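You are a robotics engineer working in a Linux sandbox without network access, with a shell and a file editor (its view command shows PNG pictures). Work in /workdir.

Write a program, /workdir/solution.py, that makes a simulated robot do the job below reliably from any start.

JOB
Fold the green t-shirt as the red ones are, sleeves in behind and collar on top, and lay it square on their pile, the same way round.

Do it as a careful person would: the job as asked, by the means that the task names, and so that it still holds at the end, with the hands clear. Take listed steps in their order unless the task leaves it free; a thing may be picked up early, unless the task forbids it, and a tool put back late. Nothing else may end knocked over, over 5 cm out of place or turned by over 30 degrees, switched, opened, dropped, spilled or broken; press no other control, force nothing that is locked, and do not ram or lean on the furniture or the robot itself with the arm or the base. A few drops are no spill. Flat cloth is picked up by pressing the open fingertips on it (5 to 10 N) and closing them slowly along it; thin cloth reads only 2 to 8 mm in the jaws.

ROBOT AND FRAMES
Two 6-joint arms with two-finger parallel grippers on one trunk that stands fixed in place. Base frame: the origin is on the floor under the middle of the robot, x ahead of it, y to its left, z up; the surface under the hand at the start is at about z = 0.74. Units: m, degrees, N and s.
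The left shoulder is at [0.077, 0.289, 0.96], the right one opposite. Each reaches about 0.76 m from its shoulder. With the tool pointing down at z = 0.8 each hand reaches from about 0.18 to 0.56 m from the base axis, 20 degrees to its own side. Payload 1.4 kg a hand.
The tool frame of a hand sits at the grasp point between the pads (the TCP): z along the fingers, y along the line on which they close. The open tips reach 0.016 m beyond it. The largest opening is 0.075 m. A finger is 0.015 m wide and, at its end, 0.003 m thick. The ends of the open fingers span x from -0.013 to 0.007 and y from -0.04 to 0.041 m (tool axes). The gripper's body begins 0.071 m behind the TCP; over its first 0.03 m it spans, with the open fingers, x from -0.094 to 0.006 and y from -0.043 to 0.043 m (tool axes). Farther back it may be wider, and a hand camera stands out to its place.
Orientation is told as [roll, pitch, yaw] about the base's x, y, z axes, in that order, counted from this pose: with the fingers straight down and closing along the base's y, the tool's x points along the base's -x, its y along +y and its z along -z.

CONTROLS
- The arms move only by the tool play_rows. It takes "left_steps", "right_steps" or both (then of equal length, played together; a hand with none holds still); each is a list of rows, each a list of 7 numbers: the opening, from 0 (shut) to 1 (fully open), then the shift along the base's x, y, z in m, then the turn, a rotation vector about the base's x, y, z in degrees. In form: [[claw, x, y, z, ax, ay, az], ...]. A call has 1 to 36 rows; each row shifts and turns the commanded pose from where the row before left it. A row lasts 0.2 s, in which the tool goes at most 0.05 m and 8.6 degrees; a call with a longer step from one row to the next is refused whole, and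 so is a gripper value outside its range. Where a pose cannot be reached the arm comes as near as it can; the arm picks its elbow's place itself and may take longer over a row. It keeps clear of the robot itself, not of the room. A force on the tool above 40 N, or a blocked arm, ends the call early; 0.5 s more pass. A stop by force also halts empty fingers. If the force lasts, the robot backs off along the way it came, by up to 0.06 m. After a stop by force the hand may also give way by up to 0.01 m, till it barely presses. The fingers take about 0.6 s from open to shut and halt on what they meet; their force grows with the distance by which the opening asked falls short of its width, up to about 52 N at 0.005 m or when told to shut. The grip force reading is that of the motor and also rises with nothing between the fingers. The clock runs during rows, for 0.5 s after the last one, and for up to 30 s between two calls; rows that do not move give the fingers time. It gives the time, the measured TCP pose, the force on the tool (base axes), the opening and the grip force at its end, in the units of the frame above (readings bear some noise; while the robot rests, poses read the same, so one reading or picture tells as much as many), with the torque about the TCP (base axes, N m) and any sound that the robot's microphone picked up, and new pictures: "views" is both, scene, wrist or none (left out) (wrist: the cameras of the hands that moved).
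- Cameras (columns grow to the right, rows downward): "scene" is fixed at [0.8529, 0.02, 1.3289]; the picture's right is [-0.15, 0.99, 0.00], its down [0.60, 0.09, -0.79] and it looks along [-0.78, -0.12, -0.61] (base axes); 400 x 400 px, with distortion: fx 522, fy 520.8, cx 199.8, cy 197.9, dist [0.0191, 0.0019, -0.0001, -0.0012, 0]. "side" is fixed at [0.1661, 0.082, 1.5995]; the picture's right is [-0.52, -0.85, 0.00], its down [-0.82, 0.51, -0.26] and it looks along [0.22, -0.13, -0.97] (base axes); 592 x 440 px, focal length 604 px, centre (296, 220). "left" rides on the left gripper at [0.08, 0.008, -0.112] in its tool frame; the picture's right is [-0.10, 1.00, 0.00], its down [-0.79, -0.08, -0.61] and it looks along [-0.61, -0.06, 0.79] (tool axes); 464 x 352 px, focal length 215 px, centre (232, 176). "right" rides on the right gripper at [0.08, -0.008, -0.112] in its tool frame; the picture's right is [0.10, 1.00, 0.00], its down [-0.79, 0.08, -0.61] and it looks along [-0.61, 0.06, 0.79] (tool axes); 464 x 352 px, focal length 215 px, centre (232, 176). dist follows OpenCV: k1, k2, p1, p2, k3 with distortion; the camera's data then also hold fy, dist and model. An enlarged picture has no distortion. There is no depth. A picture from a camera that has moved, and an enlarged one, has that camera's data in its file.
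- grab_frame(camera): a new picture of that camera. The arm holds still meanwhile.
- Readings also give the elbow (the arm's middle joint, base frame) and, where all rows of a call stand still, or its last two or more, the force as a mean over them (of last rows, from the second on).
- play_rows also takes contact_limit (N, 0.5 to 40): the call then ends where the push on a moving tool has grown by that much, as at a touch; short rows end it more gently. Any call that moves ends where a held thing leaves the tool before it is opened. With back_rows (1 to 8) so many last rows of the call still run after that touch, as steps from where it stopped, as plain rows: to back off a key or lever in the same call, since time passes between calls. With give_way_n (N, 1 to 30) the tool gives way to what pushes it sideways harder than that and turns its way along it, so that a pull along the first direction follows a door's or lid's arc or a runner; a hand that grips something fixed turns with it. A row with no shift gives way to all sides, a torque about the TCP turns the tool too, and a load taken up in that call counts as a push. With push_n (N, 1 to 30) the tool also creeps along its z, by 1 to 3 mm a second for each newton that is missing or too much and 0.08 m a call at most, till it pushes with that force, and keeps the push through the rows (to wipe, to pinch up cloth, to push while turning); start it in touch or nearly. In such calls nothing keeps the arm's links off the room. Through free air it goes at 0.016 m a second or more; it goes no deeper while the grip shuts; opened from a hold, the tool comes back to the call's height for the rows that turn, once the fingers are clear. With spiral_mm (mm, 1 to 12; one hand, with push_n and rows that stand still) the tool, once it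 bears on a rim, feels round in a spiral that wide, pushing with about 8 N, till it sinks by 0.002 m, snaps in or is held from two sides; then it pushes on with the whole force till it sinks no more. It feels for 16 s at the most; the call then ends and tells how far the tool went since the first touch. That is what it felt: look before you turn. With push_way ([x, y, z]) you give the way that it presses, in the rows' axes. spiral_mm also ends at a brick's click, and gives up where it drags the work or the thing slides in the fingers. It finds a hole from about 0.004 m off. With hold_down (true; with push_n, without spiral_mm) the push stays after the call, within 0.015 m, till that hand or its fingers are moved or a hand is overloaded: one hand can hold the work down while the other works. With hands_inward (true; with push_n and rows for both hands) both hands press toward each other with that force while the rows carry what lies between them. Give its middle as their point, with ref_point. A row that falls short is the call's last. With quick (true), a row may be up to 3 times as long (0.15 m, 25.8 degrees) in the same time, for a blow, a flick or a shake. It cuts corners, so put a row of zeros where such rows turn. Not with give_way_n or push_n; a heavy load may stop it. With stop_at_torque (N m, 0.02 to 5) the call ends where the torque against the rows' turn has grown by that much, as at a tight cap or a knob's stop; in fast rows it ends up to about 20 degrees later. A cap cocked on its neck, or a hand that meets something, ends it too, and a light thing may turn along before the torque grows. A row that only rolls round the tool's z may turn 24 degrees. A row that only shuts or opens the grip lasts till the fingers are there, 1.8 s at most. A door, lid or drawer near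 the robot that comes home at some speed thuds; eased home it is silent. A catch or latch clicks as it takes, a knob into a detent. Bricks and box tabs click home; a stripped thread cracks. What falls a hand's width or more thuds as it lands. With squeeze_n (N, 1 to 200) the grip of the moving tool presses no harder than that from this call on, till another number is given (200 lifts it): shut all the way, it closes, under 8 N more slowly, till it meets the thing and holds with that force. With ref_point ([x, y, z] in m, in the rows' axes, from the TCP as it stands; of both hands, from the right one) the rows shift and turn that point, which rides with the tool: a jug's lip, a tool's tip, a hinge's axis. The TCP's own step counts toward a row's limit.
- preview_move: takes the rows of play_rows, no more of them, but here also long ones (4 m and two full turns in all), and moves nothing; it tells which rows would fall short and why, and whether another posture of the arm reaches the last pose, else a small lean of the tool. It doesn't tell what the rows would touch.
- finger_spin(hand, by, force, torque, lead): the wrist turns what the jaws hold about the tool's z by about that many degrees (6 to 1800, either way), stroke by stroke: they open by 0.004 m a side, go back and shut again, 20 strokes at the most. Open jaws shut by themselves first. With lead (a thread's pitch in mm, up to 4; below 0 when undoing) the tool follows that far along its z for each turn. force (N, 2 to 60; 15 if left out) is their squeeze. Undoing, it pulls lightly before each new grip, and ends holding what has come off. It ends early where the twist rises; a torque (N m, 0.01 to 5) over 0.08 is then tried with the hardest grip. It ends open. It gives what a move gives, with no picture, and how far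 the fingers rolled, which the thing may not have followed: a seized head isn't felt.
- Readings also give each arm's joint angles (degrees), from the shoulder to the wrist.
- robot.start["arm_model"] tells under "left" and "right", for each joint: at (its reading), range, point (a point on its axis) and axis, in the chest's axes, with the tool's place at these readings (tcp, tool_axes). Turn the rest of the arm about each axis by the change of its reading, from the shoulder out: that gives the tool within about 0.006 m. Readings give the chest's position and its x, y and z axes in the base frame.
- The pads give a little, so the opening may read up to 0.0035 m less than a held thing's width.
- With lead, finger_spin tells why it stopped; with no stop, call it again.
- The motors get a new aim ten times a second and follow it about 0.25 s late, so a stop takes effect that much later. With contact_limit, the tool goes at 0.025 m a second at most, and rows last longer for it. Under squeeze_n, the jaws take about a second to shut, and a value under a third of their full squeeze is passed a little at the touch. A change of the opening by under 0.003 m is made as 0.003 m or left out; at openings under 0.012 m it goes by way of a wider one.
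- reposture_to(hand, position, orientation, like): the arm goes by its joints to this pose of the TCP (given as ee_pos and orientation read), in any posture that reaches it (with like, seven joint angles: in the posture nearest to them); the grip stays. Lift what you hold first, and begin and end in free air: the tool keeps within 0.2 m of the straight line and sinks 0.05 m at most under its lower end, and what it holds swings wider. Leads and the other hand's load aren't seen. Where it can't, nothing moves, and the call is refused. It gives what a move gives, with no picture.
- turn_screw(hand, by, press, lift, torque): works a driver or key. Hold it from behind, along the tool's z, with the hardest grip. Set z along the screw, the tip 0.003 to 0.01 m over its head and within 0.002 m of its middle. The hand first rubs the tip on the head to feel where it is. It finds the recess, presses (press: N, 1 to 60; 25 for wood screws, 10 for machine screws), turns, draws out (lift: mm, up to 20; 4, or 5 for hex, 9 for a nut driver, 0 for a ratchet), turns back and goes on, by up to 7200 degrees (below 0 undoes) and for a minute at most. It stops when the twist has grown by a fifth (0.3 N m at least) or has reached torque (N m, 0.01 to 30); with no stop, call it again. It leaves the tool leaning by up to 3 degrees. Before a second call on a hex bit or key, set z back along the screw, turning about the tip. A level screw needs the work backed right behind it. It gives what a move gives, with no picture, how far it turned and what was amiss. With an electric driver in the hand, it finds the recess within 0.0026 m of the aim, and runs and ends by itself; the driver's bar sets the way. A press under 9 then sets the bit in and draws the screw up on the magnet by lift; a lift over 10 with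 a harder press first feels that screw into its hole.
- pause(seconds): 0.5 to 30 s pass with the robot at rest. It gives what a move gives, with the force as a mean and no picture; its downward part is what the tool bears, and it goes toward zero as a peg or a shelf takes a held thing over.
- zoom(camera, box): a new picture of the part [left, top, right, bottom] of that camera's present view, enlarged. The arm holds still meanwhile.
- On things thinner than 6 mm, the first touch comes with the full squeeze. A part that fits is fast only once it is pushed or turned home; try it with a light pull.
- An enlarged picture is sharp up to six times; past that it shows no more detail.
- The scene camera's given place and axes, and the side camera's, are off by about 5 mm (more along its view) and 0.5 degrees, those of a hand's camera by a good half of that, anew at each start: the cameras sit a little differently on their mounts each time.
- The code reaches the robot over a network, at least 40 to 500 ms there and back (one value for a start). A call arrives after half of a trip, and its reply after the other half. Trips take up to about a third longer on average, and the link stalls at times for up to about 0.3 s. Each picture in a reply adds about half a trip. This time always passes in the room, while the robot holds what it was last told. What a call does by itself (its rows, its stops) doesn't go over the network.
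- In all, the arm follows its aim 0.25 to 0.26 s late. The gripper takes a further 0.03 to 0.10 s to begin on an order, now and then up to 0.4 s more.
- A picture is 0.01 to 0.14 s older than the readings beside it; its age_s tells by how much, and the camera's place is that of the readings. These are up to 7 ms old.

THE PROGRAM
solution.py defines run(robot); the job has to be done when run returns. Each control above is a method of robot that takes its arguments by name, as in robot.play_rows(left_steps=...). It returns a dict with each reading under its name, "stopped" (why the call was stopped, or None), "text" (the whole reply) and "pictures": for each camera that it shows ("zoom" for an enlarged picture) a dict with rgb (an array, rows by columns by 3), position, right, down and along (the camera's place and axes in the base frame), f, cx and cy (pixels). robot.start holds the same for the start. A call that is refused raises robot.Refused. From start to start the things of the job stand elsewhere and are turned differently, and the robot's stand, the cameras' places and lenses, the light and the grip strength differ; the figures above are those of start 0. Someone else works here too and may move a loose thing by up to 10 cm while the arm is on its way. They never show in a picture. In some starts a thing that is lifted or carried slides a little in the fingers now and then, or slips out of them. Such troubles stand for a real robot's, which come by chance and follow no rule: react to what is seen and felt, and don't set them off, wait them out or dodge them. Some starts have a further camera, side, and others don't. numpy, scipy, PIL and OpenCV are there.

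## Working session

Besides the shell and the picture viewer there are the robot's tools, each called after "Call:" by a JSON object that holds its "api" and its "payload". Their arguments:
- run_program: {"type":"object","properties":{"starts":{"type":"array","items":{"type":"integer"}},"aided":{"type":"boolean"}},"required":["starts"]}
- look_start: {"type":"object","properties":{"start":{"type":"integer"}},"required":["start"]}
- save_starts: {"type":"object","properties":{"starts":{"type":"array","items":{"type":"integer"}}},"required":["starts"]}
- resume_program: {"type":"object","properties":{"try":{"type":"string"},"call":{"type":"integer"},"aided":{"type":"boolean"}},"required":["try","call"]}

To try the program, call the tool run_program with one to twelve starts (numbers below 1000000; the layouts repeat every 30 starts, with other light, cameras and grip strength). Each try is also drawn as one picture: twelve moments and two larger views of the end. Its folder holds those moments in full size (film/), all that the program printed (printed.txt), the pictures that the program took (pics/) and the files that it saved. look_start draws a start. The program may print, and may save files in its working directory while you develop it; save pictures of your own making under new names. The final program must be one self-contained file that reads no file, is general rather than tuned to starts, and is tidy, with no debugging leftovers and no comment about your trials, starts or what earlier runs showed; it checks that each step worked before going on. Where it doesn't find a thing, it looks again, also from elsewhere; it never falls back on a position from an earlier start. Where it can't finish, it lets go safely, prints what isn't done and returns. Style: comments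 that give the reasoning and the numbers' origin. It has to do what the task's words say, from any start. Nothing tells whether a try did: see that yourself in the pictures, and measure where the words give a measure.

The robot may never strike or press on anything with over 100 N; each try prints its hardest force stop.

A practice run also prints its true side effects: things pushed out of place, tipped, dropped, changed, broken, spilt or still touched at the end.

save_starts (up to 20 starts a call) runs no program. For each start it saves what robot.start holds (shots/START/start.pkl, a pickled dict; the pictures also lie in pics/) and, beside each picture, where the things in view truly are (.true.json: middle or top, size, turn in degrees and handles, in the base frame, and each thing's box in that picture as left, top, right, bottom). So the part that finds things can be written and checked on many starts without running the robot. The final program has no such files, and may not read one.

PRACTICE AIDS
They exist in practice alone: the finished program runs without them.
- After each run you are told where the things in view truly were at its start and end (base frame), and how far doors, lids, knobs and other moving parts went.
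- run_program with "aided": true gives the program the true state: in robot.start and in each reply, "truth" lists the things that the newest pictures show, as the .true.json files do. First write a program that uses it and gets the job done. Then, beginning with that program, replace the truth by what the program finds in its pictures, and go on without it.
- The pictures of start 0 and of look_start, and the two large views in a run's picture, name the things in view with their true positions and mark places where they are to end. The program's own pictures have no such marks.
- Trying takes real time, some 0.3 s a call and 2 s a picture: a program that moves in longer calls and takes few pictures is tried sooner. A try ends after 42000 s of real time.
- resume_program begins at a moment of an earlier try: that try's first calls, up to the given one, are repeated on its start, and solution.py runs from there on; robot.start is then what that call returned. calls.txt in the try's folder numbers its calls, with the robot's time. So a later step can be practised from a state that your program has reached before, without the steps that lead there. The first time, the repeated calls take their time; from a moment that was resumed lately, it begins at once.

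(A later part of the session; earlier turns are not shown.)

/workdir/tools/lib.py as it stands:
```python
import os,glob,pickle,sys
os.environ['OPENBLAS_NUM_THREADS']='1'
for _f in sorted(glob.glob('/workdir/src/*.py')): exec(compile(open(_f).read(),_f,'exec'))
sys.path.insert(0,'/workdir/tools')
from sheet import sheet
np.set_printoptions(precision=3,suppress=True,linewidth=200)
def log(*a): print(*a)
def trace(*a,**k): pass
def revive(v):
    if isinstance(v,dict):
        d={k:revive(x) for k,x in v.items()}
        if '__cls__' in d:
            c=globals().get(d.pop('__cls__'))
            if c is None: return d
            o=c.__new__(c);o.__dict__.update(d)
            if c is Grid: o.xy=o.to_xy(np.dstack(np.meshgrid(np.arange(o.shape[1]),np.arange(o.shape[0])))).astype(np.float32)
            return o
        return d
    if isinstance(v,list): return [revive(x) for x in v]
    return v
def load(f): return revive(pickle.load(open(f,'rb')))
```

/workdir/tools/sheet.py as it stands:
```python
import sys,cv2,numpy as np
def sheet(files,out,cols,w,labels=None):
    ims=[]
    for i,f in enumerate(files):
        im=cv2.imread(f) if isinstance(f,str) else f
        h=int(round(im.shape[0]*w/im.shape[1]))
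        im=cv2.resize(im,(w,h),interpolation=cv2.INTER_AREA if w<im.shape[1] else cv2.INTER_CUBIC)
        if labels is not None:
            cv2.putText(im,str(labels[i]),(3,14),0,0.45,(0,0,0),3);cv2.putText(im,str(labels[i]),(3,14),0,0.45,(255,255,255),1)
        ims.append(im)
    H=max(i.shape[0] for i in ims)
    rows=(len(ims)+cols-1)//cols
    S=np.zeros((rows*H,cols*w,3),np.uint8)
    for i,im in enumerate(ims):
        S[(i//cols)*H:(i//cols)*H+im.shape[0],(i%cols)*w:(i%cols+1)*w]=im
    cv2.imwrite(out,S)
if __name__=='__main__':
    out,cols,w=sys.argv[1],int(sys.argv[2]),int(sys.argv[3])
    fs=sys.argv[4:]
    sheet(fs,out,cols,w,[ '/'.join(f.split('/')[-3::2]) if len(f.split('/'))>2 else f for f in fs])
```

```bash
cd /workdir; cat tools/tops.py; cat src/d_see.py; cat tools/dev.py | head -120
```

```text
# usage: tops.py out cols width glob...  : top-view mosaics of trace files with outline and truth
exec(open('/workdir/tools/lib.py').read())
def mosaic(views,g,z=TABLE+0.003):
    acc=np.zeros(g.shape+(3,),np.float32);W=np.zeros(g.shape,np.float32)
    for v in views:
        w=v.sees(g,2.2,z)/((0.2+v.slant(g)**2)*(v.C[2]-z))**4
        wood=colours(v)[...,2]>0
        gain=np.float32([215,170,115])/np.median(v.rgb[wood],axis=0) if wood.sum()>500 else 1
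        acc+=v.warp(v.rgb,g,z)*gain*w[...,None];W+=w
    return (acc/(W[...,None]+1e-9)).clip(0,255).astype(np.uint8)[...,::-1].copy()
def draw(f,centre=None,half=(0.3,0.36),step=0.0018):
    d=load(f);views=d['views']
    o=d.get('outline')
    if centre is None: centre=(o.max(0)+o.min(0))/2 if o is not None and len(o) else (0.42,0)
    g=Grid(centre,half,step);im=mosaic(views,g,d.get('z',TABLE+0.003));P=lambda p:tuple(np.round(g.to_px(p)).astype(int).tolist())
    for x in np.arange(0,1,0.1):
        for y in np.arange(-1,1,0.1): cv2.circle(im,P([x,y]),2 if abs(y)<1e-6 and abs(x-.4)<1e-6 else 1,(60,60,60),-1)
    if o is not None and len(o): cv2.polylines(im,[np.round(g.to_px(o)).astype(np.int32)],True,(255,255,0),1)
    t=d.get('truth')
    if t:
        for k,p in enumerate(t['own_corners']): cv2.circle(im,P(p),4,(0,0,255) if k<2 else (255,0,0),2)
        cv2.circle(im,P(t['neck']),4,(255,0,255),2)
    for h,p in d.get('tips',{}).items():
        if p[2]<0.95: cv2.drawMarker(im,P(p),(0,255,255),0,10,2)
    for poly in d.get('lines',[]): cv2.polylines(im,[np.round(g.to_px(poly)).astype(np.int32)],False,(0,255,255),1)
    for p in d.get('marks',[]): cv2.drawMarker(im,P(p),(255,255,255),1,8,1)
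    return im
if __name__=='__main__':
    fs=[f for a in sys.argv[4:] for f in sorted(glob.glob(a))]
    sheet([draw(f) for f in fs],sys.argv[1],int(sys.argv[2]),int(sys.argv[3]),[f.split('start')[1].replace('tr_','')[:-4] for f in fs])


# ---------------------------------------------------------------- seeing

def disc(radius):
    return cv2.getStructuringElement(cv2.MORPH_ELLIPSE, (2 * round(radius) + 1,) * 2)


def colours(view):
    """Green cloth, red cloth, wood and white print. The bounds lie midway between the
    log green/red of red cloth (-0.9), of wood (-0.25) and of green cloth (0.4)."""
    green_red, green_blue, light = chroma(view.rgb)
    green = (green_red > 0.05) & (green_blue > 0.16)
    red = (green_red < -0.58) & (green_blue < 0.25)
    wood = (green_red > -0.55) & (green_red <= 0.05) & (green_blue > 0.24) & (light > 3.6)
    white = (green_red > -0.3) & (green_blue < 0.16) & (light > 4.6)
    return np.dstack([green, red, wood, white]).astype(np.float32)


def patch(mask, grid, gap):
    """The largest piece of a mask, with gaps and holes (the print) closed."""
    mask = cv2.morphologyEx(mask.astype(np.uint8), cv2.MORPH_OPEN, disc(1))
    mask = cv2.morphologyEx(mask, cv2.MORPH_CLOSE, disc(gap / 2 / grid.step))
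    contours, _ = cv2.findContours(mask, cv2.RETR_EXTERNAL, cv2.CHAIN_APPROX_NONE)
    if not contours:
        return mask > 0, np.zeros((0, 2))
    contour = max(contours, key=cv2.contourArea)
    return cv2.fillPoly(np.zeros_like(mask), [contour], 1) > 0, grid.to_xy(contour[:, 0])


def even_outline(outline, step=0.005):
    """An outline smoothed and in even steps, with its outward normals."""
    closed = np.vstack([outline, outline[:1]])
    along = np.r_[0, np.cumsum(norm(np.diff(closed, axis=0)))]
    stops = np.arange(0, along[-1], step)
    points = gaussian_filter1d(np.c_[[np.interp(stops, along, x) for x in closed.T]].T, 0.8, axis=0, mode="wrap")
    normals = turned(unit(np.roll(points, -2, 0) - np.roll(points, 2, 0)), 90)
    return points, normals * np.sign(((points - points.mean(0)) * normals).sum())


class TopView:
    """Several pictures laid onto one level plane. Steep and near ones count most, as they
    misplace raised cloth least. Colours that are none of the known ones don't count."""

    def __init__(self, views, grid, z=TABLE + 0.003, slant=1.7):
        self.views, self.grid, self.z = views, grid, z
        votes, total = np.zeros(grid.shape + (4,), np.float32), np.zeros(grid.shape, np.float32)
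        for view in views:
            weight = view.sees(grid, slant, z) / ((0.2 + view.slant(grid)**2) * (view.C[2] - z))**2
            votes += view.warp(colours(view), grid, z) * weight[..., None]
            total += weight
        known = votes[..., :3].sum(2)
        self.seen = total > 0
        self.green, self.red, self.wood = np.moveaxis(votes[..., :3] > 0.5 * known[..., None] + 1e-6, -1, 0)
        self.white = votes[..., 3] > 0.5 * total + 1e-6
        amid = cv2.morphologyEx(self.green.astype(np.uint8), cv2.MORPH_CLOSE, disc(0.03 / grid.step)) > 0
        # Round the thick edge of the folded shirt the print runs out of sight, and leaves wide gaps.
        self.shirt, self.outline = patch(self.green | self.white & amid, grid, 0.045 if z > TABLE + 0.01 else 0.008)
        self.area = self.shirt.sum() * grid.step**2
        self.printed = (cv2.erode(self.shirt.astype(np.uint8), disc(0.012 / grid.step)) > 0) & (self.white | self.wood)
        self.rim, self.normals = even_outline(self.outline) if self.area > 0.001 else np.zeros((2, 0, 2))

    def unseen(self):
        """Points just outside the shirt's outline that no picture shows."""
        beyond = self.rim + 0.012 * self.normals
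        return beyond[~self.grid.look_up(self.seen, beyond)]

    def inward(self, tip):
        """The direction from a point of the outline into the cloth, and how much of the
        ground round that point is cloth: a half at an edge, a quarter at a corner."""
        cloth = self.grid.xy[self.shirt]
        near = cloth[norm(cloth - tip) < 0.045]
        return unit(near.mean(0) - tip), len(near) * self.grid.step**2 / (math.pi * 0.045**2)

    def creases(self):
        """The area of sharp dark lines inside the outline, where one layer ends on another."""
        grid = Grid((self.rim.min(0) + self.rim.max(0)) / 2, np.ptp(self.rim, axis=0).max() / 2, 0.001)
        view = max(self.views, key=lambda v: (v.sees(grid, 1.7, self.z) / ((0.2 + v.slant(grid)**2) * (v.C[2] - self.z))**2).mean())
        green = (view.warp(colours(view)[..., 0], grid, self.z) > 0.9) & view.sees(grid, 3, self.z)
        light = view.warp(chroma(view.rgb)[2], grid, self.z)
        dark = cv2.morphologyEx(np.where(green, light, np.median(light[green])), cv2.MORPH_BLACKHAT, disc(10)) > 0.3
        plain = cv2.erode(grid.fill(self.outline), disc(10), borderValue=0) & cv2.erode(green.astype(np.uint8), disc(3))
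        return (dark * plain).sum() * grid.step**2

    def drift(self, view, xy):
        """How far from here a close view shows the cloth round xy, and what share
        of that neighbourhood still differs once this shift is allowed for."""
        near, wide = Grid(xy, 0.07, 0.002), Grid(xy, 0.11, 0.002)
        green, red, wood, _ = np.moveaxis(view.warp(colours(view), near, self.z), -1, 0)
        heed = view.sees(near, 2, self.z) * np.exp(-(norm(near.xy - xy) / 0.045)**2)
        heed = heed / (heed.sum() + 1)
        expected = cv2.GaussianBlur(self.grid.look_up(self.shirt, wide.xy).astype(np.float32), (0, 0), 1)
        differs = (heed * green).sum() + cv2.matchTemplate(expected, np.float32(heed * (red + wood - green)), cv2.TM_CCORR)
        shifts = Grid((0, 0), 0.04, 0.002).to_xy(np.dstack(np.meshgrid(np.arange(41), np.arange(41)))) * -1
        best = np.unravel_index((differs + 0.8 * norm(shifts)).argmin(), differs.shape)
        return shifts[best], differs[best]


class Box:
    """A rectangle on the table; `size` is along `yaw` and across it."""

    def __init__(self, centre, yaw, size):
        self.centre, self.yaw, self.size = np.asarray(centre, float), yaw, np.asarray(size, float)

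    def local(self, xy):
        return turned(np.asarray(xy)[..., :2] - self.centre, -self.yaw)

    def world(self, uv):
        return turned(uv, self.yaw) + self.centre

    def depth(self, xy):
        """How far inside the points lie; below 0 outside."""
        return (self.size / 2 - np.abs(self.local(xy))).min(-1)

    def corners(self):
        return self.world(np.array([[1, 1], [1, -1], [-1, -1], [-1, 1]]) * self.size / 2)


def area(box, step=0.06):
    """Points all over a Box."""
    u, v = (np.linspace(-side / 2, side / 2, int(side / step) + 2) for side in box.size)
    return box.world(np.dstack(np.meshgrid(u, v)).reshape(-1, 2))


def best_run(values):
    """First and last-plus-one index of the stretch with the greatest sum, and that sum."""
    total = np.r_[0, np.cumsum(values)]
    gain = total - np.minimum.accumulate(total)
    end = int(gain.argmax())
    return int(total[:end + 1].argmin()), end, gain[end]


def find_table(views):
    """The rectangle on which nearly all views agree to see wood or cloth. The floor has
    a like colour, but lies lower, so that the views disagree about it."""
    grid = Grid((0.5, 0), 1.1, 0.008)
    votes, total = np.zeros(grid.shape, np.float32), np.zeros(grid.shape, np.float32)
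    for view in views:
        seen = view.sees(grid, 3)
        votes += view.warp(colours(view)[..., :3].sum(2), grid) * seen
        total += seen
    score = cv2.morphologyEx(votes / (total + 0.01), cv2.MORPH_CLOSE, disc(3)) - 0.85
    middle, found = (np.array(grid.shape) - 1) / 2, []
    for yaw in range(-45, 45):
        upright = cv2.warpAffine(score, cv2.getRotationMatrix2D(middle, -yaw, 1), grid.shape, borderValue=-1)
        left, right, _ = best_run(np.maximum(upright, -0.03).sum(0))
        for _ in range(2):
            top, bottom, _ = best_run(upright[:, left:right].sum(1))
            left, right, gain = best_run(upright[top:bottom].sum(0))
        centre = (middle - np.array([top + bottom - 1, left + right - 1]) / 2) * grid.step
        found.append((gain, yaw, centre, np.array([bottom - top, right - left]) * grid.step))
    _, yaw, centre, size = max(found, key=lambda fit: fit[0])
    return Box(grid.to_xy(middle) + turned(centre, yaw), yaw, size)


def find_pile(views, grid, z):
    """The red pile as a Box whose yaw points to the collars, or None."""
    top = TopView(views, grid, z, 2.5)
    mask, outline = patch(top.red, grid, 0.03)
    if mask.sum() * grid.step**2 < 0.02:
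        return None
    _, size, angle = cv2.minAreaRect(outline.astype(np.float32))
    pile = Box(outline.mean(0), angle + 90 * (size[1] > size[0]), (0, 0))
    # The outermost hundredth on each side is left out, as rounded corners and fringes lie there.
    low, high = np.percentile(pile.local(grid.xy[mask]), [1, 99], axis=0)
    pile = Box(pile.world((low + high) / 2), pile.yaw, (high - low) / 0.98)
    # The print is on the chest, below the collar, and runs on round the fold.
    printed = pile.local(grid.xy[(pile.depth(grid.xy) > 0.012) & mask & ~top.red])
    if len(printed) and printed[:, 0].mean() > 0:
        pile.yaw += 180
    pile.yaw = wrap(pile.yaw)
    return pile


# ======================= development harness (not part of the final program)
import time, pickle, os, traceback
cv2.setNumThreads(1)
np.set_printoptions(precision=3, suppress=True, linewidth=200)
_T0 = time.time()
_N = [0]
def log(*a):
    with open('log.txt', 'a') as f: print(*a, file=f)
def _plain(v):
    if isinstance(v, dict): return {k: _plain(x) for k, x in v.items()}
    if isinstance(v, (list, tuple)): return [_plain(x) for x in v]
    if type(v).__module__ in ('numpy', 'builtins') : return v
    return {'__cls__': type(v).__name__, **{k: _plain(x) for k, x in vars(v).items() if k not in ('robot', 'xy', 'reply')}}
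def trace(tag, *a, **data):
    log('   #', tag, *a)
    if data:
        with open(f'tr_{_N[0]:03d}_{tag}.pkl', 'wb') as f: pickle.dump(_plain(dict(data, truth=_TR[0], call=_N[0])), f)
_TR = [None];_RED = {}
class Recorder:
    def __init__(s, robot): s._r = robot; s.start = robot.start; s.Refused = robot.Refused; s._truth(robot.start)
    def _truth(s, r):
        for t in r.get('truth') or []:
            if 'red' in t['name']:
                k, now = round(t['centre'][2], 2) > 0.76, (t['centre'][:2], t['yaw'])
                if _RED.get(k) != now: _RED[k] = now; log('   R', 'top' if k else 'low', *now)
            if 'green' in t['name'] and t != _TR[0]:
                _TR[0] = t; log('   T', {k: t.get(k) for k in ('own_corners', 'neck', 'top_z')})
    def __getattr__(s, name):
        def call(**kw):
            r = getattr(s._r, name)(**kw); _N[0] += 1
            o = f"{_N[0]} [{r.get('time', 0):.1f}|{time.time()-_T0:.0f}] {name}"
            if name == 'play_rows':
                for h in HANDS:
                    if h + '_steps' in kw: o += f" {h[0]}{len(kw[h+'_steps'])}:{np.array(r[h+'_ee_pos'])} F{r[h+'_ft_force']} w{r[h+'_gripper_width']}"
            for k, v in r.items():
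                if k not in ('stopped', 'text', 'time', 'pictures', 'truth', 'chest position', 'chest axes', 'arm_model', 'stops so far', 'taken') and not k.startswith(('left_', 'right_')) and 'joints allow' not in k: o += f' |!! {k}: {v}'
            if r.get('stopped'): o += ' STOPPED'
            log(o); s._truth(r)
            return r
        return call

def snap(rig,tag,cams=('scene','side')):
    for c in cams:
        if c in rig.robot.start['pictures']:
            cv2.imwrite(f's_{_N[0]:03d}_{tag}_{c}.jpg',rig.robot.grab_frame(camera=c)['pictures'][c]['rgb'][...,::-1])
def variant(robot):
    p=robot.start['left_ee_pos']
    m=re.search(r'start(\d+)',os.getcwd())
    return int(m.group(1)) if m else int(round(abs(p[0])*1e4+abs(p[1])*1e4))
def guarded(f):
    def run(robot):
        try: f(Recorder(robot))
        except Exception as e:
            log(traceback.format_exc());print('EXC',repr(e)[:80])
    return run
```

```bash
cd /workdir; python3 tools/tops.py v/a.png 4 480 'runs/021_start32/tr_081*' 'runs/021_start32/tr_100*' 'runs/021_start32/tr_106*' 'runs/021_start32/tr_113*' 'runs/021_start32/tr_124*' 'runs/021_start32/tr_130*' 'runs/021_start32/tr_136*' 'runs/021_start32/tr_148*'
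```

```text
(no output)
```

View /workdir/v/a.png

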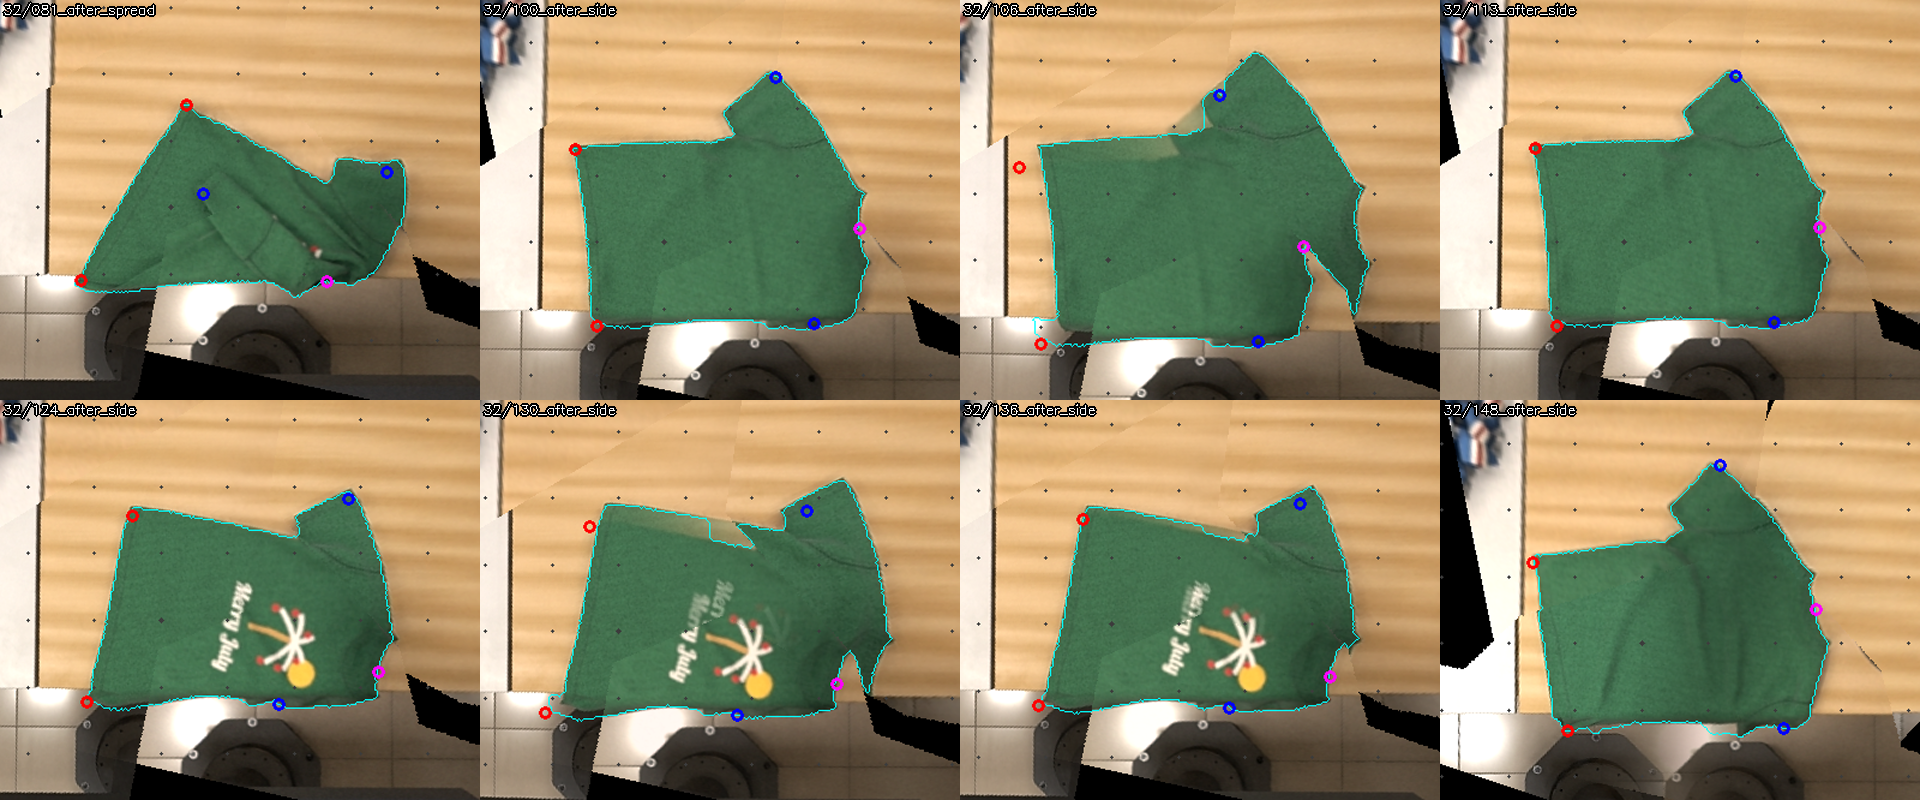

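```bash
cd /workdir; cat tools/lib.py | head -60; cat > /tmp/t40.py <<'E'
exec(open('/workdir/tools/lib.py').read())
ims=[];names=[]
for n in ('100','106','113','124','130','136'):
    d=load(glob.glob(f'runs/021_start32/tr_{n}*')[0])
    for v in d['views']:
        print(n,v.camera,np.round(v.q,2),np.round(v.C,4))
        ims.append(v.rgb[...,::-1].copy());names.append(n+v.camera)
order=[0,2,4,6,8,10,1,3,5,7,9,11]
sheet([ims[k] for k in order],'v/a.png',6,320,[names[k] for k in order])
E
python3 /tmp/t40.py; ls runs/021_start32/pics | sed -n 60,100p; cat runs/021_start32/pics/10[56]*.json | head -50
```

```text
import os,glob,pickle,sys
os.environ['OPENBLAS_NUM_THREADS']='1'
for _f in sorted(glob.glob('/workdir/src/*.py')): exec(compile(open(_f).read(),_f,'exec'))
sys.path.insert(0,'/workdir/tools')
from sheet import sheet
np.set_printoptions(precision=3,suppress=True,linewidth=200)
def log(*a): print(*a)
def trace(*a,**k): pass
def revive(v):
        d={k:revive(x) for k,x in v.items()}
        if '__cls__' in d:
            c=globals().get(d.pop('__cls__'))
            if c is None: return d
            o=c.__new__(c);o.__dict__.update(d)
            if c is Grid: o.xy=o.to_xy(np.dstack(np.meshgrid(np.arange(o.shape[1]),np.arange(o.shape[0])))).astype(np.float32)
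            return o
        return d
    if isinstance(v,list): return [revive(x) for x in v]
    return v
def load(f): return revive(pickle.load(open(f,'rb')))
100 left [ 60.1  17.6  64.5  84.2 115.1 -89.6] [0.348 0.054 1.249]
100 right [-19.5  -6.1  74.8  84.5  45.4  90.4] [ 0.288 -0.25   1.352]
106 left [ 60.1  17.4  65.7  83.5 114.9 -89.9] [0.349 0.053 1.244]
106 right [-20.3  -6.3  76.3  84.7  45.1  89.4] [ 0.288 -0.253  1.348]
113 left [ 60.1  16.8  65.2  83.4 114.7 -90.1] [0.347 0.056 1.252]
113 right [-20.1  -5.8  74.9  84.   45.1  89.8] [ 0.29  -0.253  1.351]
124 left [ 59.7  17.5  63.7  84.4 114.7 -90.2] [0.35  0.056 1.254]
124 right [-20.2  -6.3  74.6  85.5  45.3  89.8] [ 0.285 -0.252  1.353]
130 left [ 60.   17.5  66.1  83.2 114.8 -90.3] [0.35  0.053 1.245]
130 right [-19.3  -5.7  75.   83.9  45.7  91. ] [ 0.293 -0.25   1.35 ]
136 left [ 59.6  17.3  65.8  83.4 114.6 -90.6] [0.351 0.055 1.243]
136 right [-19.4  -6.3  75.5  84.   45.6  90.7] [ 0.289 -0.25   1.35 ]
045_right.png
048_left.json
048_left.png
049_right.json
049_right.png
050_scene.json
050_scene.png
051_side.json
051_side.png
054_left.json
054_left.png
055_right.json
055_right.png
067_left.json
067_left.png
068_right.json
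068_right.png
071_right.json
071_right.png
078_left.json
078_left.png
080_left.json
080_left.png
082_left.json
082_left.png
094_left.json
094_left.png
095_right.json
095_right.png
098_left.json
098_left.png
099_right.json
099_right.png
101_left.json
101_left.png
103_left.json
103_left.png
104_right.json
104_right.png
107_left.json
107_left.pngcat: 'runs/021_start32/pics/10[56]*.json': No such file or directory
```

View /workdir/v/a.png

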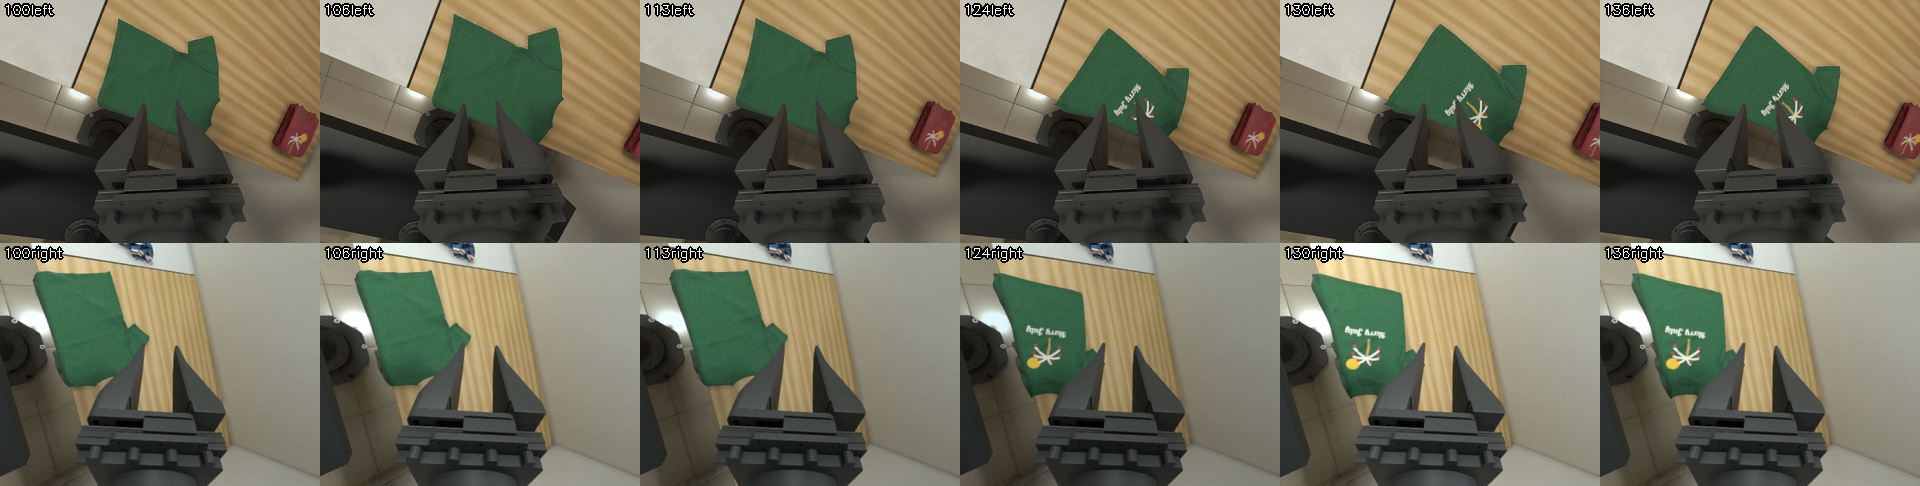

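```bash
cd /workdir; cat src/b_cal.py; ls runs/021_start32/pics | sed -n 100,160p | tr '\n' ' '
```

```text
# ---------------------------------------------------------------- pictures

class Grid:
    """A raster on the table, seen from above with the robot at the bottom."""

    def __init__(self, centre, half, step):
        self.corner, self.step = np.asarray(centre, float)[:2] + half, step
        rows, cols = np.round(2 * np.broadcast_to(half, 2) / step).astype(int)
        self.shape = (rows, cols)
        self.xy = self.to_xy(np.dstack(np.meshgrid(np.arange(cols), np.arange(rows)))).astype(np.float32)

    def to_xy(self, px):
        return self.corner - np.asarray(px, float)[..., ::-1] * self.step

    def to_px(self, xy):
        return ((self.corner - np.asarray(xy, float)[..., :2]) / self.step)[..., ::-1]

    def look_up(self, image, xy):
        px = np.round(self.to_px(xy)).astype(int)
        return image[px[..., 1].clip(0, self.shape[0] - 1), px[..., 0].clip(0, self.shape[1] - 1)]

    def fill(self, polygon):
        mask = np.zeros(self.shape, np.uint8)
        return cv2.fillPoly(mask, [np.round(self.to_px(polygon) * 8).astype(np.int32)], 1, shift=3)


class View:
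    """One picture with its camera. R and C (axes and place) are set by Calibration.place."""

    # Outline of the half open gripper in its own camera's picture, with some 8 px to spare.
    GRIPPER = np.array([[196, 140], [268, 140], [325, 225], [372, 255], [385, 352], [80, 352], [92, 255], [140, 225]])

    def __init__(self, camera, picture, q=None):
        self.camera, self.q, self.rgb = camera, q, picture["rgb"]
        self.K = np.array([[picture["f"], 0, picture["cx"] - 0.5],
                           [0, picture.get("fy", picture["f"]), picture["cy"] - 0.5], [0, 0, 1]])
        if "dist" in picture:
            self.rgb = cv2.undistort(self.rgb, self.K, np.array(picture["dist"], float))
        self.R = self.read_R = np.array([picture["right"], picture["down"], picture["along"]]).T
        self.C = self.read_C = np.array(picture["position"])
        self.free = np.full(self.rgb.shape[:2], 255, np.uint8)
        if q is not None:
            cv2.fillPoly(self.free, [self.GRIPPER], 0)

    def hide(self, centres, radii):
        """Leaves out the parts of the picture that balls cover."""
        u, v = np.meshgrid(*(np.arange(2, side, 4) for side in self.free.shape[::-1]))
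        rays = unit(np.dstack([u, v, np.ones_like(u)]) @ np.linalg.inv(self.K).T @ self.R.T)
        along = (rays @ (centres - self.C).T).clip(0)
        covered = (norm(centres - self.C)**2 - along**2 < (radii + 0.015)**2).any(2)
        self.free[cv2.resize(covered.astype(np.uint8), self.free.shape[::-1]) > 0] = 0

    def warp(self, image, grid, z=TABLE):
        """The image laid onto the level plane at height z."""
        x, y = grid.corner - self.C[:2]
        A = np.array([[0, -grid.step, x], [-grid.step, 0, y], [0, 0, z - self.C[2]]])
        return cv2.warpPerspective(image, self.K @ self.R.T @ A, grid.shape[::-1],
                                   flags=cv2.INTER_LINEAR | cv2.WARP_INVERSE_MAP)

    def slant(self, grid):
        """Tangent of the angle between each cell's line of sight and the vertical."""
        return np.hypot(grid.xy[..., 0] - self.C[0], grid.xy[..., 1] - self.C[1]) / (self.C[2] - TABLE)

    def sees(self, grid, slant, z=TABLE):
        ahead = (grid.xy - self.C[:2]) @ self.R[:2, 2] + (z - self.C[2]) * self.R[2, 2] > 0
        return ahead & (self.warp(self.free, grid, z) > 250) & (self.slant(grid) < slant)

    def rays(self, xy):
        """Directions to points on the table, in the camera's axes."""
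        return unit((np.c_[xy, np.full(len(xy), TABLE)] - self.C) @ self.R)

    def project(self, points):
        h = (np.asarray(points) - self.C) @ self.R @ self.K.T
        return h[..., :2] / h[..., 2:]


def chroma(rgb):
    """Log green/red and green/blue, which shade leaves alone, and log brightness."""
    r, g, b = np.moveaxis(np.log(cv2.GaussianBlur(rgb, (0, 0), 0.7).astype(np.float32) + 3), -1, 0)
    return g - r, g - b, g


# ---------------------------------------------------------------- calibration

class Calibration:
    """Where the hands and cameras truly are, from how the pictures fit together.

    The joints read some degrees off, which is a few centimetres at the table.
    The unknowns x are found by Gauss-Newton steps so that lines of sight to
    the same feature meet and the wood's grain lies on the table's plane.
    """

    # Expected spread of the unknowns (degrees, m), after the task's figures.
    # Each arm: six joint offsets, its camera's turn and shift, its own shift.
    ARM = [0.8, 1, 1, 2.5, 1.5, 3] + [0.35] * 3 + [0.002] * 3 + [0.006] * 3
    FIXED = [0.5] * 3 + [0.005] * 3
    SPREAD = np.array(ARM * 2 + FIXED * 2 + [0.4] * 4)
    FIRST = {"left": 0, "right": 15, "scene": 30, "side": 36}
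    SAG = 0.5                                   # degrees a joint gives at full stretch, to begin with
    HOME = np.array([30, 35, 85, 60, 90, 30])   # a posture in the middle of the work

    def __init__(self):
        self.x = np.zeros(len(self.SPREAD))

    def offset(self, hand, q):
        """What has to be added to the joints' readings."""
        first = self.FIRST[hand]
        return self.x[first:first + 6] + np.r_[0, self.SAG + self.x[42:], 0] * lever(hand, q)

    def shift(self, hand):
        """The arm's shift as a whole. The TCP reads nearly right in mid-work whatever
        the joints' offsets are, so the shift is expected to make up for them there."""
        first = self.FIRST[hand]
        drift = forward(hand, self.HOME + self.x[first:first + 6])[0] - forward(hand, self.HOME)[0]
        return self.x[first + 12:first + 15] - drift

    def place(self, view):
        first = self.FIRST[view.camera] + (0 if view.q is None else 6)
        turn = Rotation.from_rotvec(self.x[first:first + 3], degrees=True).as_matrix()
        move = self.x[first + 3:first + 6]
        if view.q is None:
            view.R, view.C = turn @ view.read_R, view.read_C + move
        else:
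            p0, R0 = forward(view.camera, view.q)
            p, R = forward(view.camera, view.q + self.offset(view.camera, view.q))
            view.R = R @ turn @ R0.T @ view.read_R
            view.C = p + self.shift(view.camera) + R @ (R0.T @ (view.read_C - p0) + move)
        return view

    def jacobian(self, view):
        """The camera's turn and shift for one spread of each unknown."""
        x, first = self.x.copy(), self.FIRST[view.camera]
        R, C = self.place(view).R, view.C
        J = np.zeros((6, len(x)))
        for k in range(first, first + 6) if view.q is None else [*range(first, first + 15), 42, 43, 44, 45]:
            self.x = x.copy()
            self.x[k] += 0.01 * self.SPREAD[k]
            D = self.place(view).R @ R.T
            J[:, k] = np.r_[D[2, 1], D[0, 2], D[1, 0], view.C - C] / 0.01
        self.x = x
        self.place(view)
        return J

    def fit(self, views):
        """Returns how many pairs of sight lines meet within 3 mm."""
        matches = match_features([self.place(view) for view in views])
        for step, slack in enumerate([0.01, 0.006, 0.004, 0.003, 0.002, 0.002] + [0.0015] * 4):
            J = np.array([self.jacobian(view) for view in views])
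            H, g, gaps = sight_line_terms(views, J, matches, slack)
            if step >= 7:   # the grain repeats every few cm, so it only helps from close by
                H, g = (a + b for a, b in zip((H, g), grain_terms(views, J)))
            self.x = self.x - np.linalg.solve(H + np.eye(len(g)), g + self.x / self.SPREAD) * self.SPREAD
        for view in views:
            self.place(view)
        return int((np.abs(gaps) < 0.003).sum())


def match_features(views):
    """Rows of (view, view, ray, ray) for features seen twice. They are described in
    the top view, where they keep their size and turn from picture to picture."""
    grid = Grid((0.45, 0), (0.55, 0.9), 0.002)
    sift = cv2.SIFT_create(contrastThreshold=0.006, edgeThreshold=12)
    found = []
    for index, view in enumerate(views):
        seen = cv2.erode(view.sees(grid, 1.5).astype(np.uint8), np.ones((15, 15)))
        x, y, w, h = cv2.boundingRect(seen)
        if min(w, h) < 30:
            continue
        grey = np.log(view.warp(view.rgb, grid)[y:y + h, x:x + w].mean(2, dtype=np.float32) + 8)
        grey = cv2.GaussianBlur(grey, (0, 0), 1) - cv2.blur(grey, (61, 61))
        grey = (grey * 150 + 128).clip(0, 255).astype(np.uint8)
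        upright = {key.pt: cv2.KeyPoint(*key.pt, key.size, 0, key.response, key.octave)
                   for key in sift.detect(grey, seen[y:y + h, x:x + w])}
        if len(upright) >= 5:
            keys, looks = sift.compute(grey, list(upright.values()))
            found.append((index, grid.to_xy(np.array([key.pt for key in keys]) + (x, y)), looks))
    rows = [np.zeros((0, 8))]
    for (i, a, looks_a), (j, b, looks_b) in itertools.combinations(found, 2):
        unlike = np.sqrt(np.abs((looks_a**2).sum(1)[:, None] + (looks_b**2).sum(1) - 2 * looks_a @ looks_b.T))
        unlike[norm(a[:, None] - b) > 0.08] = 600       # farther apart than the readings can err
        partner = unlike.argmin(1)
        best, second = np.partition(unlike, 1, axis=1)[:, :2].T
        good = (best < 0.78 * second) & (best < 230) & (unlike.argmin(0)[partner] == np.arange(len(a)))
        if good.sum() >= 4:
            rows.append(np.c_[np.tile([i, j], (good.sum(), 1)),
                              views[i].rays(a[good]), views[j].rays(b[partner[good]])])
    return np.concatenate(rows)


def sight_line_terms(views, J, matches, slack):
    """Normal equations for the gaps between matched sight lines (Cauchy weights)."""
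    R, C = np.array([v.R for v in views]), np.array([v.C for v in views])
    i, j = matches[:, :2].T.astype(int)
    a, b = np.einsum("nij,nj->ni", R[i], matches[:, 2:5]), np.einsum("nij,nj->ni", R[j], matches[:, 5:])
    sine, across, base = norm(np.cross(a, b)) + 1e-9, unit(np.cross(a, b)), C[j] - C[i]
    to_a = a * ((np.cross(base, b) * across).sum(1) / sine)[:, None]
    to_b = b * ((np.cross(base, a) * across).sum(1) / sine)[:, None]
    gaps = (base * across).sum(1)
    slopes = (np.einsum("ni,nik->nk", np.c_[np.cross(to_b, across), across], J[j])
              - np.einsum("ni,nik->nk", np.c_[np.cross(to_a, across), across], J[i]))
    on_table = np.abs(C[i, 2] + to_a[:, 2] - TABLE - 0.03) < 0.07 + 5 * slack
    weight = (sine > 0.08) * on_table / (1 + (gaps / slack)**2) / 0.003**2
    return slopes.T @ (slopes * weight[:, None]), slopes.T @ (weight * gaps), gaps


def grain_terms(views, J):
    """Normal equations for how each view's wood grain differs from the mean of all."""
    grid = Grid((0.5, 0), (0.5, 0.9), 0.004)
    xy = grid.xy[::2, ::2].reshape(-1, 2)
    count, mean, samples = np.full((len(xy), 1), 1e-9), np.zeros((len(xy), 3)), []
    for view, J_view in zip(views, J):
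        wood = view.sees(grid, 1.3) & (view.warp(colours(view)[..., 2], grid) > 0.98)
        cells = np.flatnonzero(cv2.erode(wood.astype(np.uint8), np.ones((13, 13)))[::2, ::2])
        if len(cells) < 100:
            continue
        grain = view.warp(np.log(view.rgb[..., 2] + np.float32(3)), grid)    # blue shows the grain best
        grain = cv2.GaussianBlur(grain, (0, 0), 1.3) - cv2.GaussianBlur(grain, (0, 0), 3.5)
        grain = np.dstack([grain, *np.gradient(grain, -grid.step)])[::2, ::2].reshape(-1, 3)[cells]
        grain /= grain[:, 0].std()
        samples.append((view, J_view, cells, grain[:, 0]))
        count[cells] += 1
        mean[cells] += grain
    mean /= count
    slopes, mean_slopes = [], np.zeros((len(xy), J.shape[2]))
    for view, J_view, cells, _ in samples:
        sight, rise = np.c_[xy[cells], np.full(len(cells), TABLE)] - view.C, mean[cells, 1:]
        normal = np.c_[rise, -(rise * sight[:, :2]).sum(1) / sight[:, 2]]
        slopes.append(-np.c_[np.cross(sight, normal), normal] @ J_view)
        mean_slopes[cells] += slopes[-1] / count[cells]
    H, g = np.zeros((J.shape[2],) * 2), np.zeros(J.shape[2])
    for (_, _, cells, value), slope in zip(samples, slopes):
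        miss, slope = value - mean[cells, 0], slope - mean_slopes[cells]
        weight = 0.3 / (1 + (miss / 0.5)**2)    # low, as neighbouring cells err together
        H += slope.T @ (slope * weight[:, None])
        g += slope.T @ (weight * miss)
    return H, g
107_left.png 108_right.json 108_right.png 117_left.json 117_left.png 118_right.json 118_right.png 120_left.json 120_left.png 121_right.json 121_right.png 124_left.json 124_left.png 125_right.json 125_right.png 128_right.json 128_right.png 130_right.json 130_right.png 132_left.json 132_left.png 133_right.json 133_right.png 136_left.json 136_left.png 137_right.json 137_right.png 146_left.json 146_left.png 147_right.json 147_right.png 149_left.json 149_left.png 150_right.json 150_right.png 152_left.json 152_left.png 153_right.json 153_right.png 156_left.json 156_left.png 157_right.json 157_right.png 159_left.json 159_left.png 160_right.json 160_right.png 162_left.json 162_left.png 163_right.json 163_right.png 173_left.json 173_left.png 174_right.json 174_right.png 176_left.json 176_left.png 177_right.json 177_right.png 182_left.json 182_left.png 
```

```bash
cd /workdir; cd runs/021_start32; for n in 117 124 132 146 152 159; do echo $n $(cat pics/${n}_left.json | tr -d ' \n'); done; sed -n 95,140p calls.txt | cut -c1-150; cd ../..; python3 tools/sheet.py v/a.png 3 620 runs/021_start32/pics/117_left.png runs/021_start32/pics/124_left.png runs/021_start32/pics/132_left.png runs/021_start32/pics/146_left.png runs/021_start32/pics/152_left.png runs/021_start32/pics/159_left.png
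```

```text
117 {"position":[0.3557,0.0574,1.237],"right":[0.4165,-0.8877,0.1963],"down":[-0.9034,-0.3796,0.1994],"along":[-0.1025,-0.2604,-0.96],"f":214.6,"cx":232.0,"cy":176.0,"age_s":0.069}
124 {"position":[0.3565,0.0565,1.2311],"right":[0.4123,-0.8929,0.1809],"down":[-0.904,-0.3762,0.203],"along":[-0.1132,-0.2472,-0.9623],"f":214.6,"cx":232.0,"cy":176.0,"age_s":0.081}
132 {"position":[0.3545,0.0588,1.2393],"right":[0.4053,-0.8903,0.2078],"down":[-0.9084,-0.3667,0.2007],"along":[-0.1025,-0.2702,-0.9573],"f":214.6,"cx":232.0,"cy":176.0,"age_s":0.079}
146 {"position":[0.3578,0.0593,1.2411],"right":[0.4111,-0.8886,0.2035],"down":[-0.9057,-0.3727,0.2019],"along":[-0.1036,-0.2674,-0.958],"f":214.6,"cx":232.0,"cy":176.0,"age_s":0.071}
152 {"position":[0.3577,0.0558,1.2325],"right":[0.4085,-0.8931,0.1884],"down":[-0.9061,-0.3718,0.2021],"along":[-0.1105,-0.2533,-0.961],"f":214.6,"cx":232.0,"cy":176.0,"age_s":0.072}
159 {"position":[0.359,0.0584,1.2308],"right":[0.4108,-0.8942,0.1778],"down":[-0.9041,-0.3743,0.206],"along":[-0.1176,-0.2455,-0.9623],"f":214.6,"cx":232.0,"cy":176.0,"age_s":0.087}
95 110.5 s play_rows
96 114.5 s play_rows
97 116.6 s play_rows
98 118.8 s play_rows
99 118.9 s grab_frame
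100 119.2 s grab_frame
101 122.5 s play_rows
102 122.6 s grab_frame
103 122.8 s grab_frame
104 125.3 s play_rows
105 125.4 s grab_frame
106 125.6 s grab_frame
107 129.8 s play_rows
108 129.8 s grab_frame
109 131.0 s pause
110 131.1 s grab_frame
111 134.0 s play_rows
112 134.1 s grab_frame
113 134.3 s grab_frame
114 137.5 s play_rows
115 137.7 s grab_frame
116 137.9 s grab_frame
117 141.6 s play_rows
118 144.2 s play_rows
119 145.0 s play_rows
120 149.0 s play_rows
121 151.1 s play_rows
122 153.3 s play_rows
123 153.4 s grab_frame
124 153.6 s grab_frame
125 156.5 s play_rows
126 156.6 s grab_frame
127 156.8 s grab_frame
128 159.1 s play_rows
129 159.2 s grab_frame
130 159.3 s grab_frame
131 162.6 s play_rows
132 162.7 s grab_frame
133 162.8 s grab_frame
134 165.4 s play_rows
135 165.5 s grab_frame
136 165.7 s grab_frame
137 169.2 s play_rows
138 169.2 s grab_frame
139 169.4 s grab_frame
140 173.1 s play_rows
```

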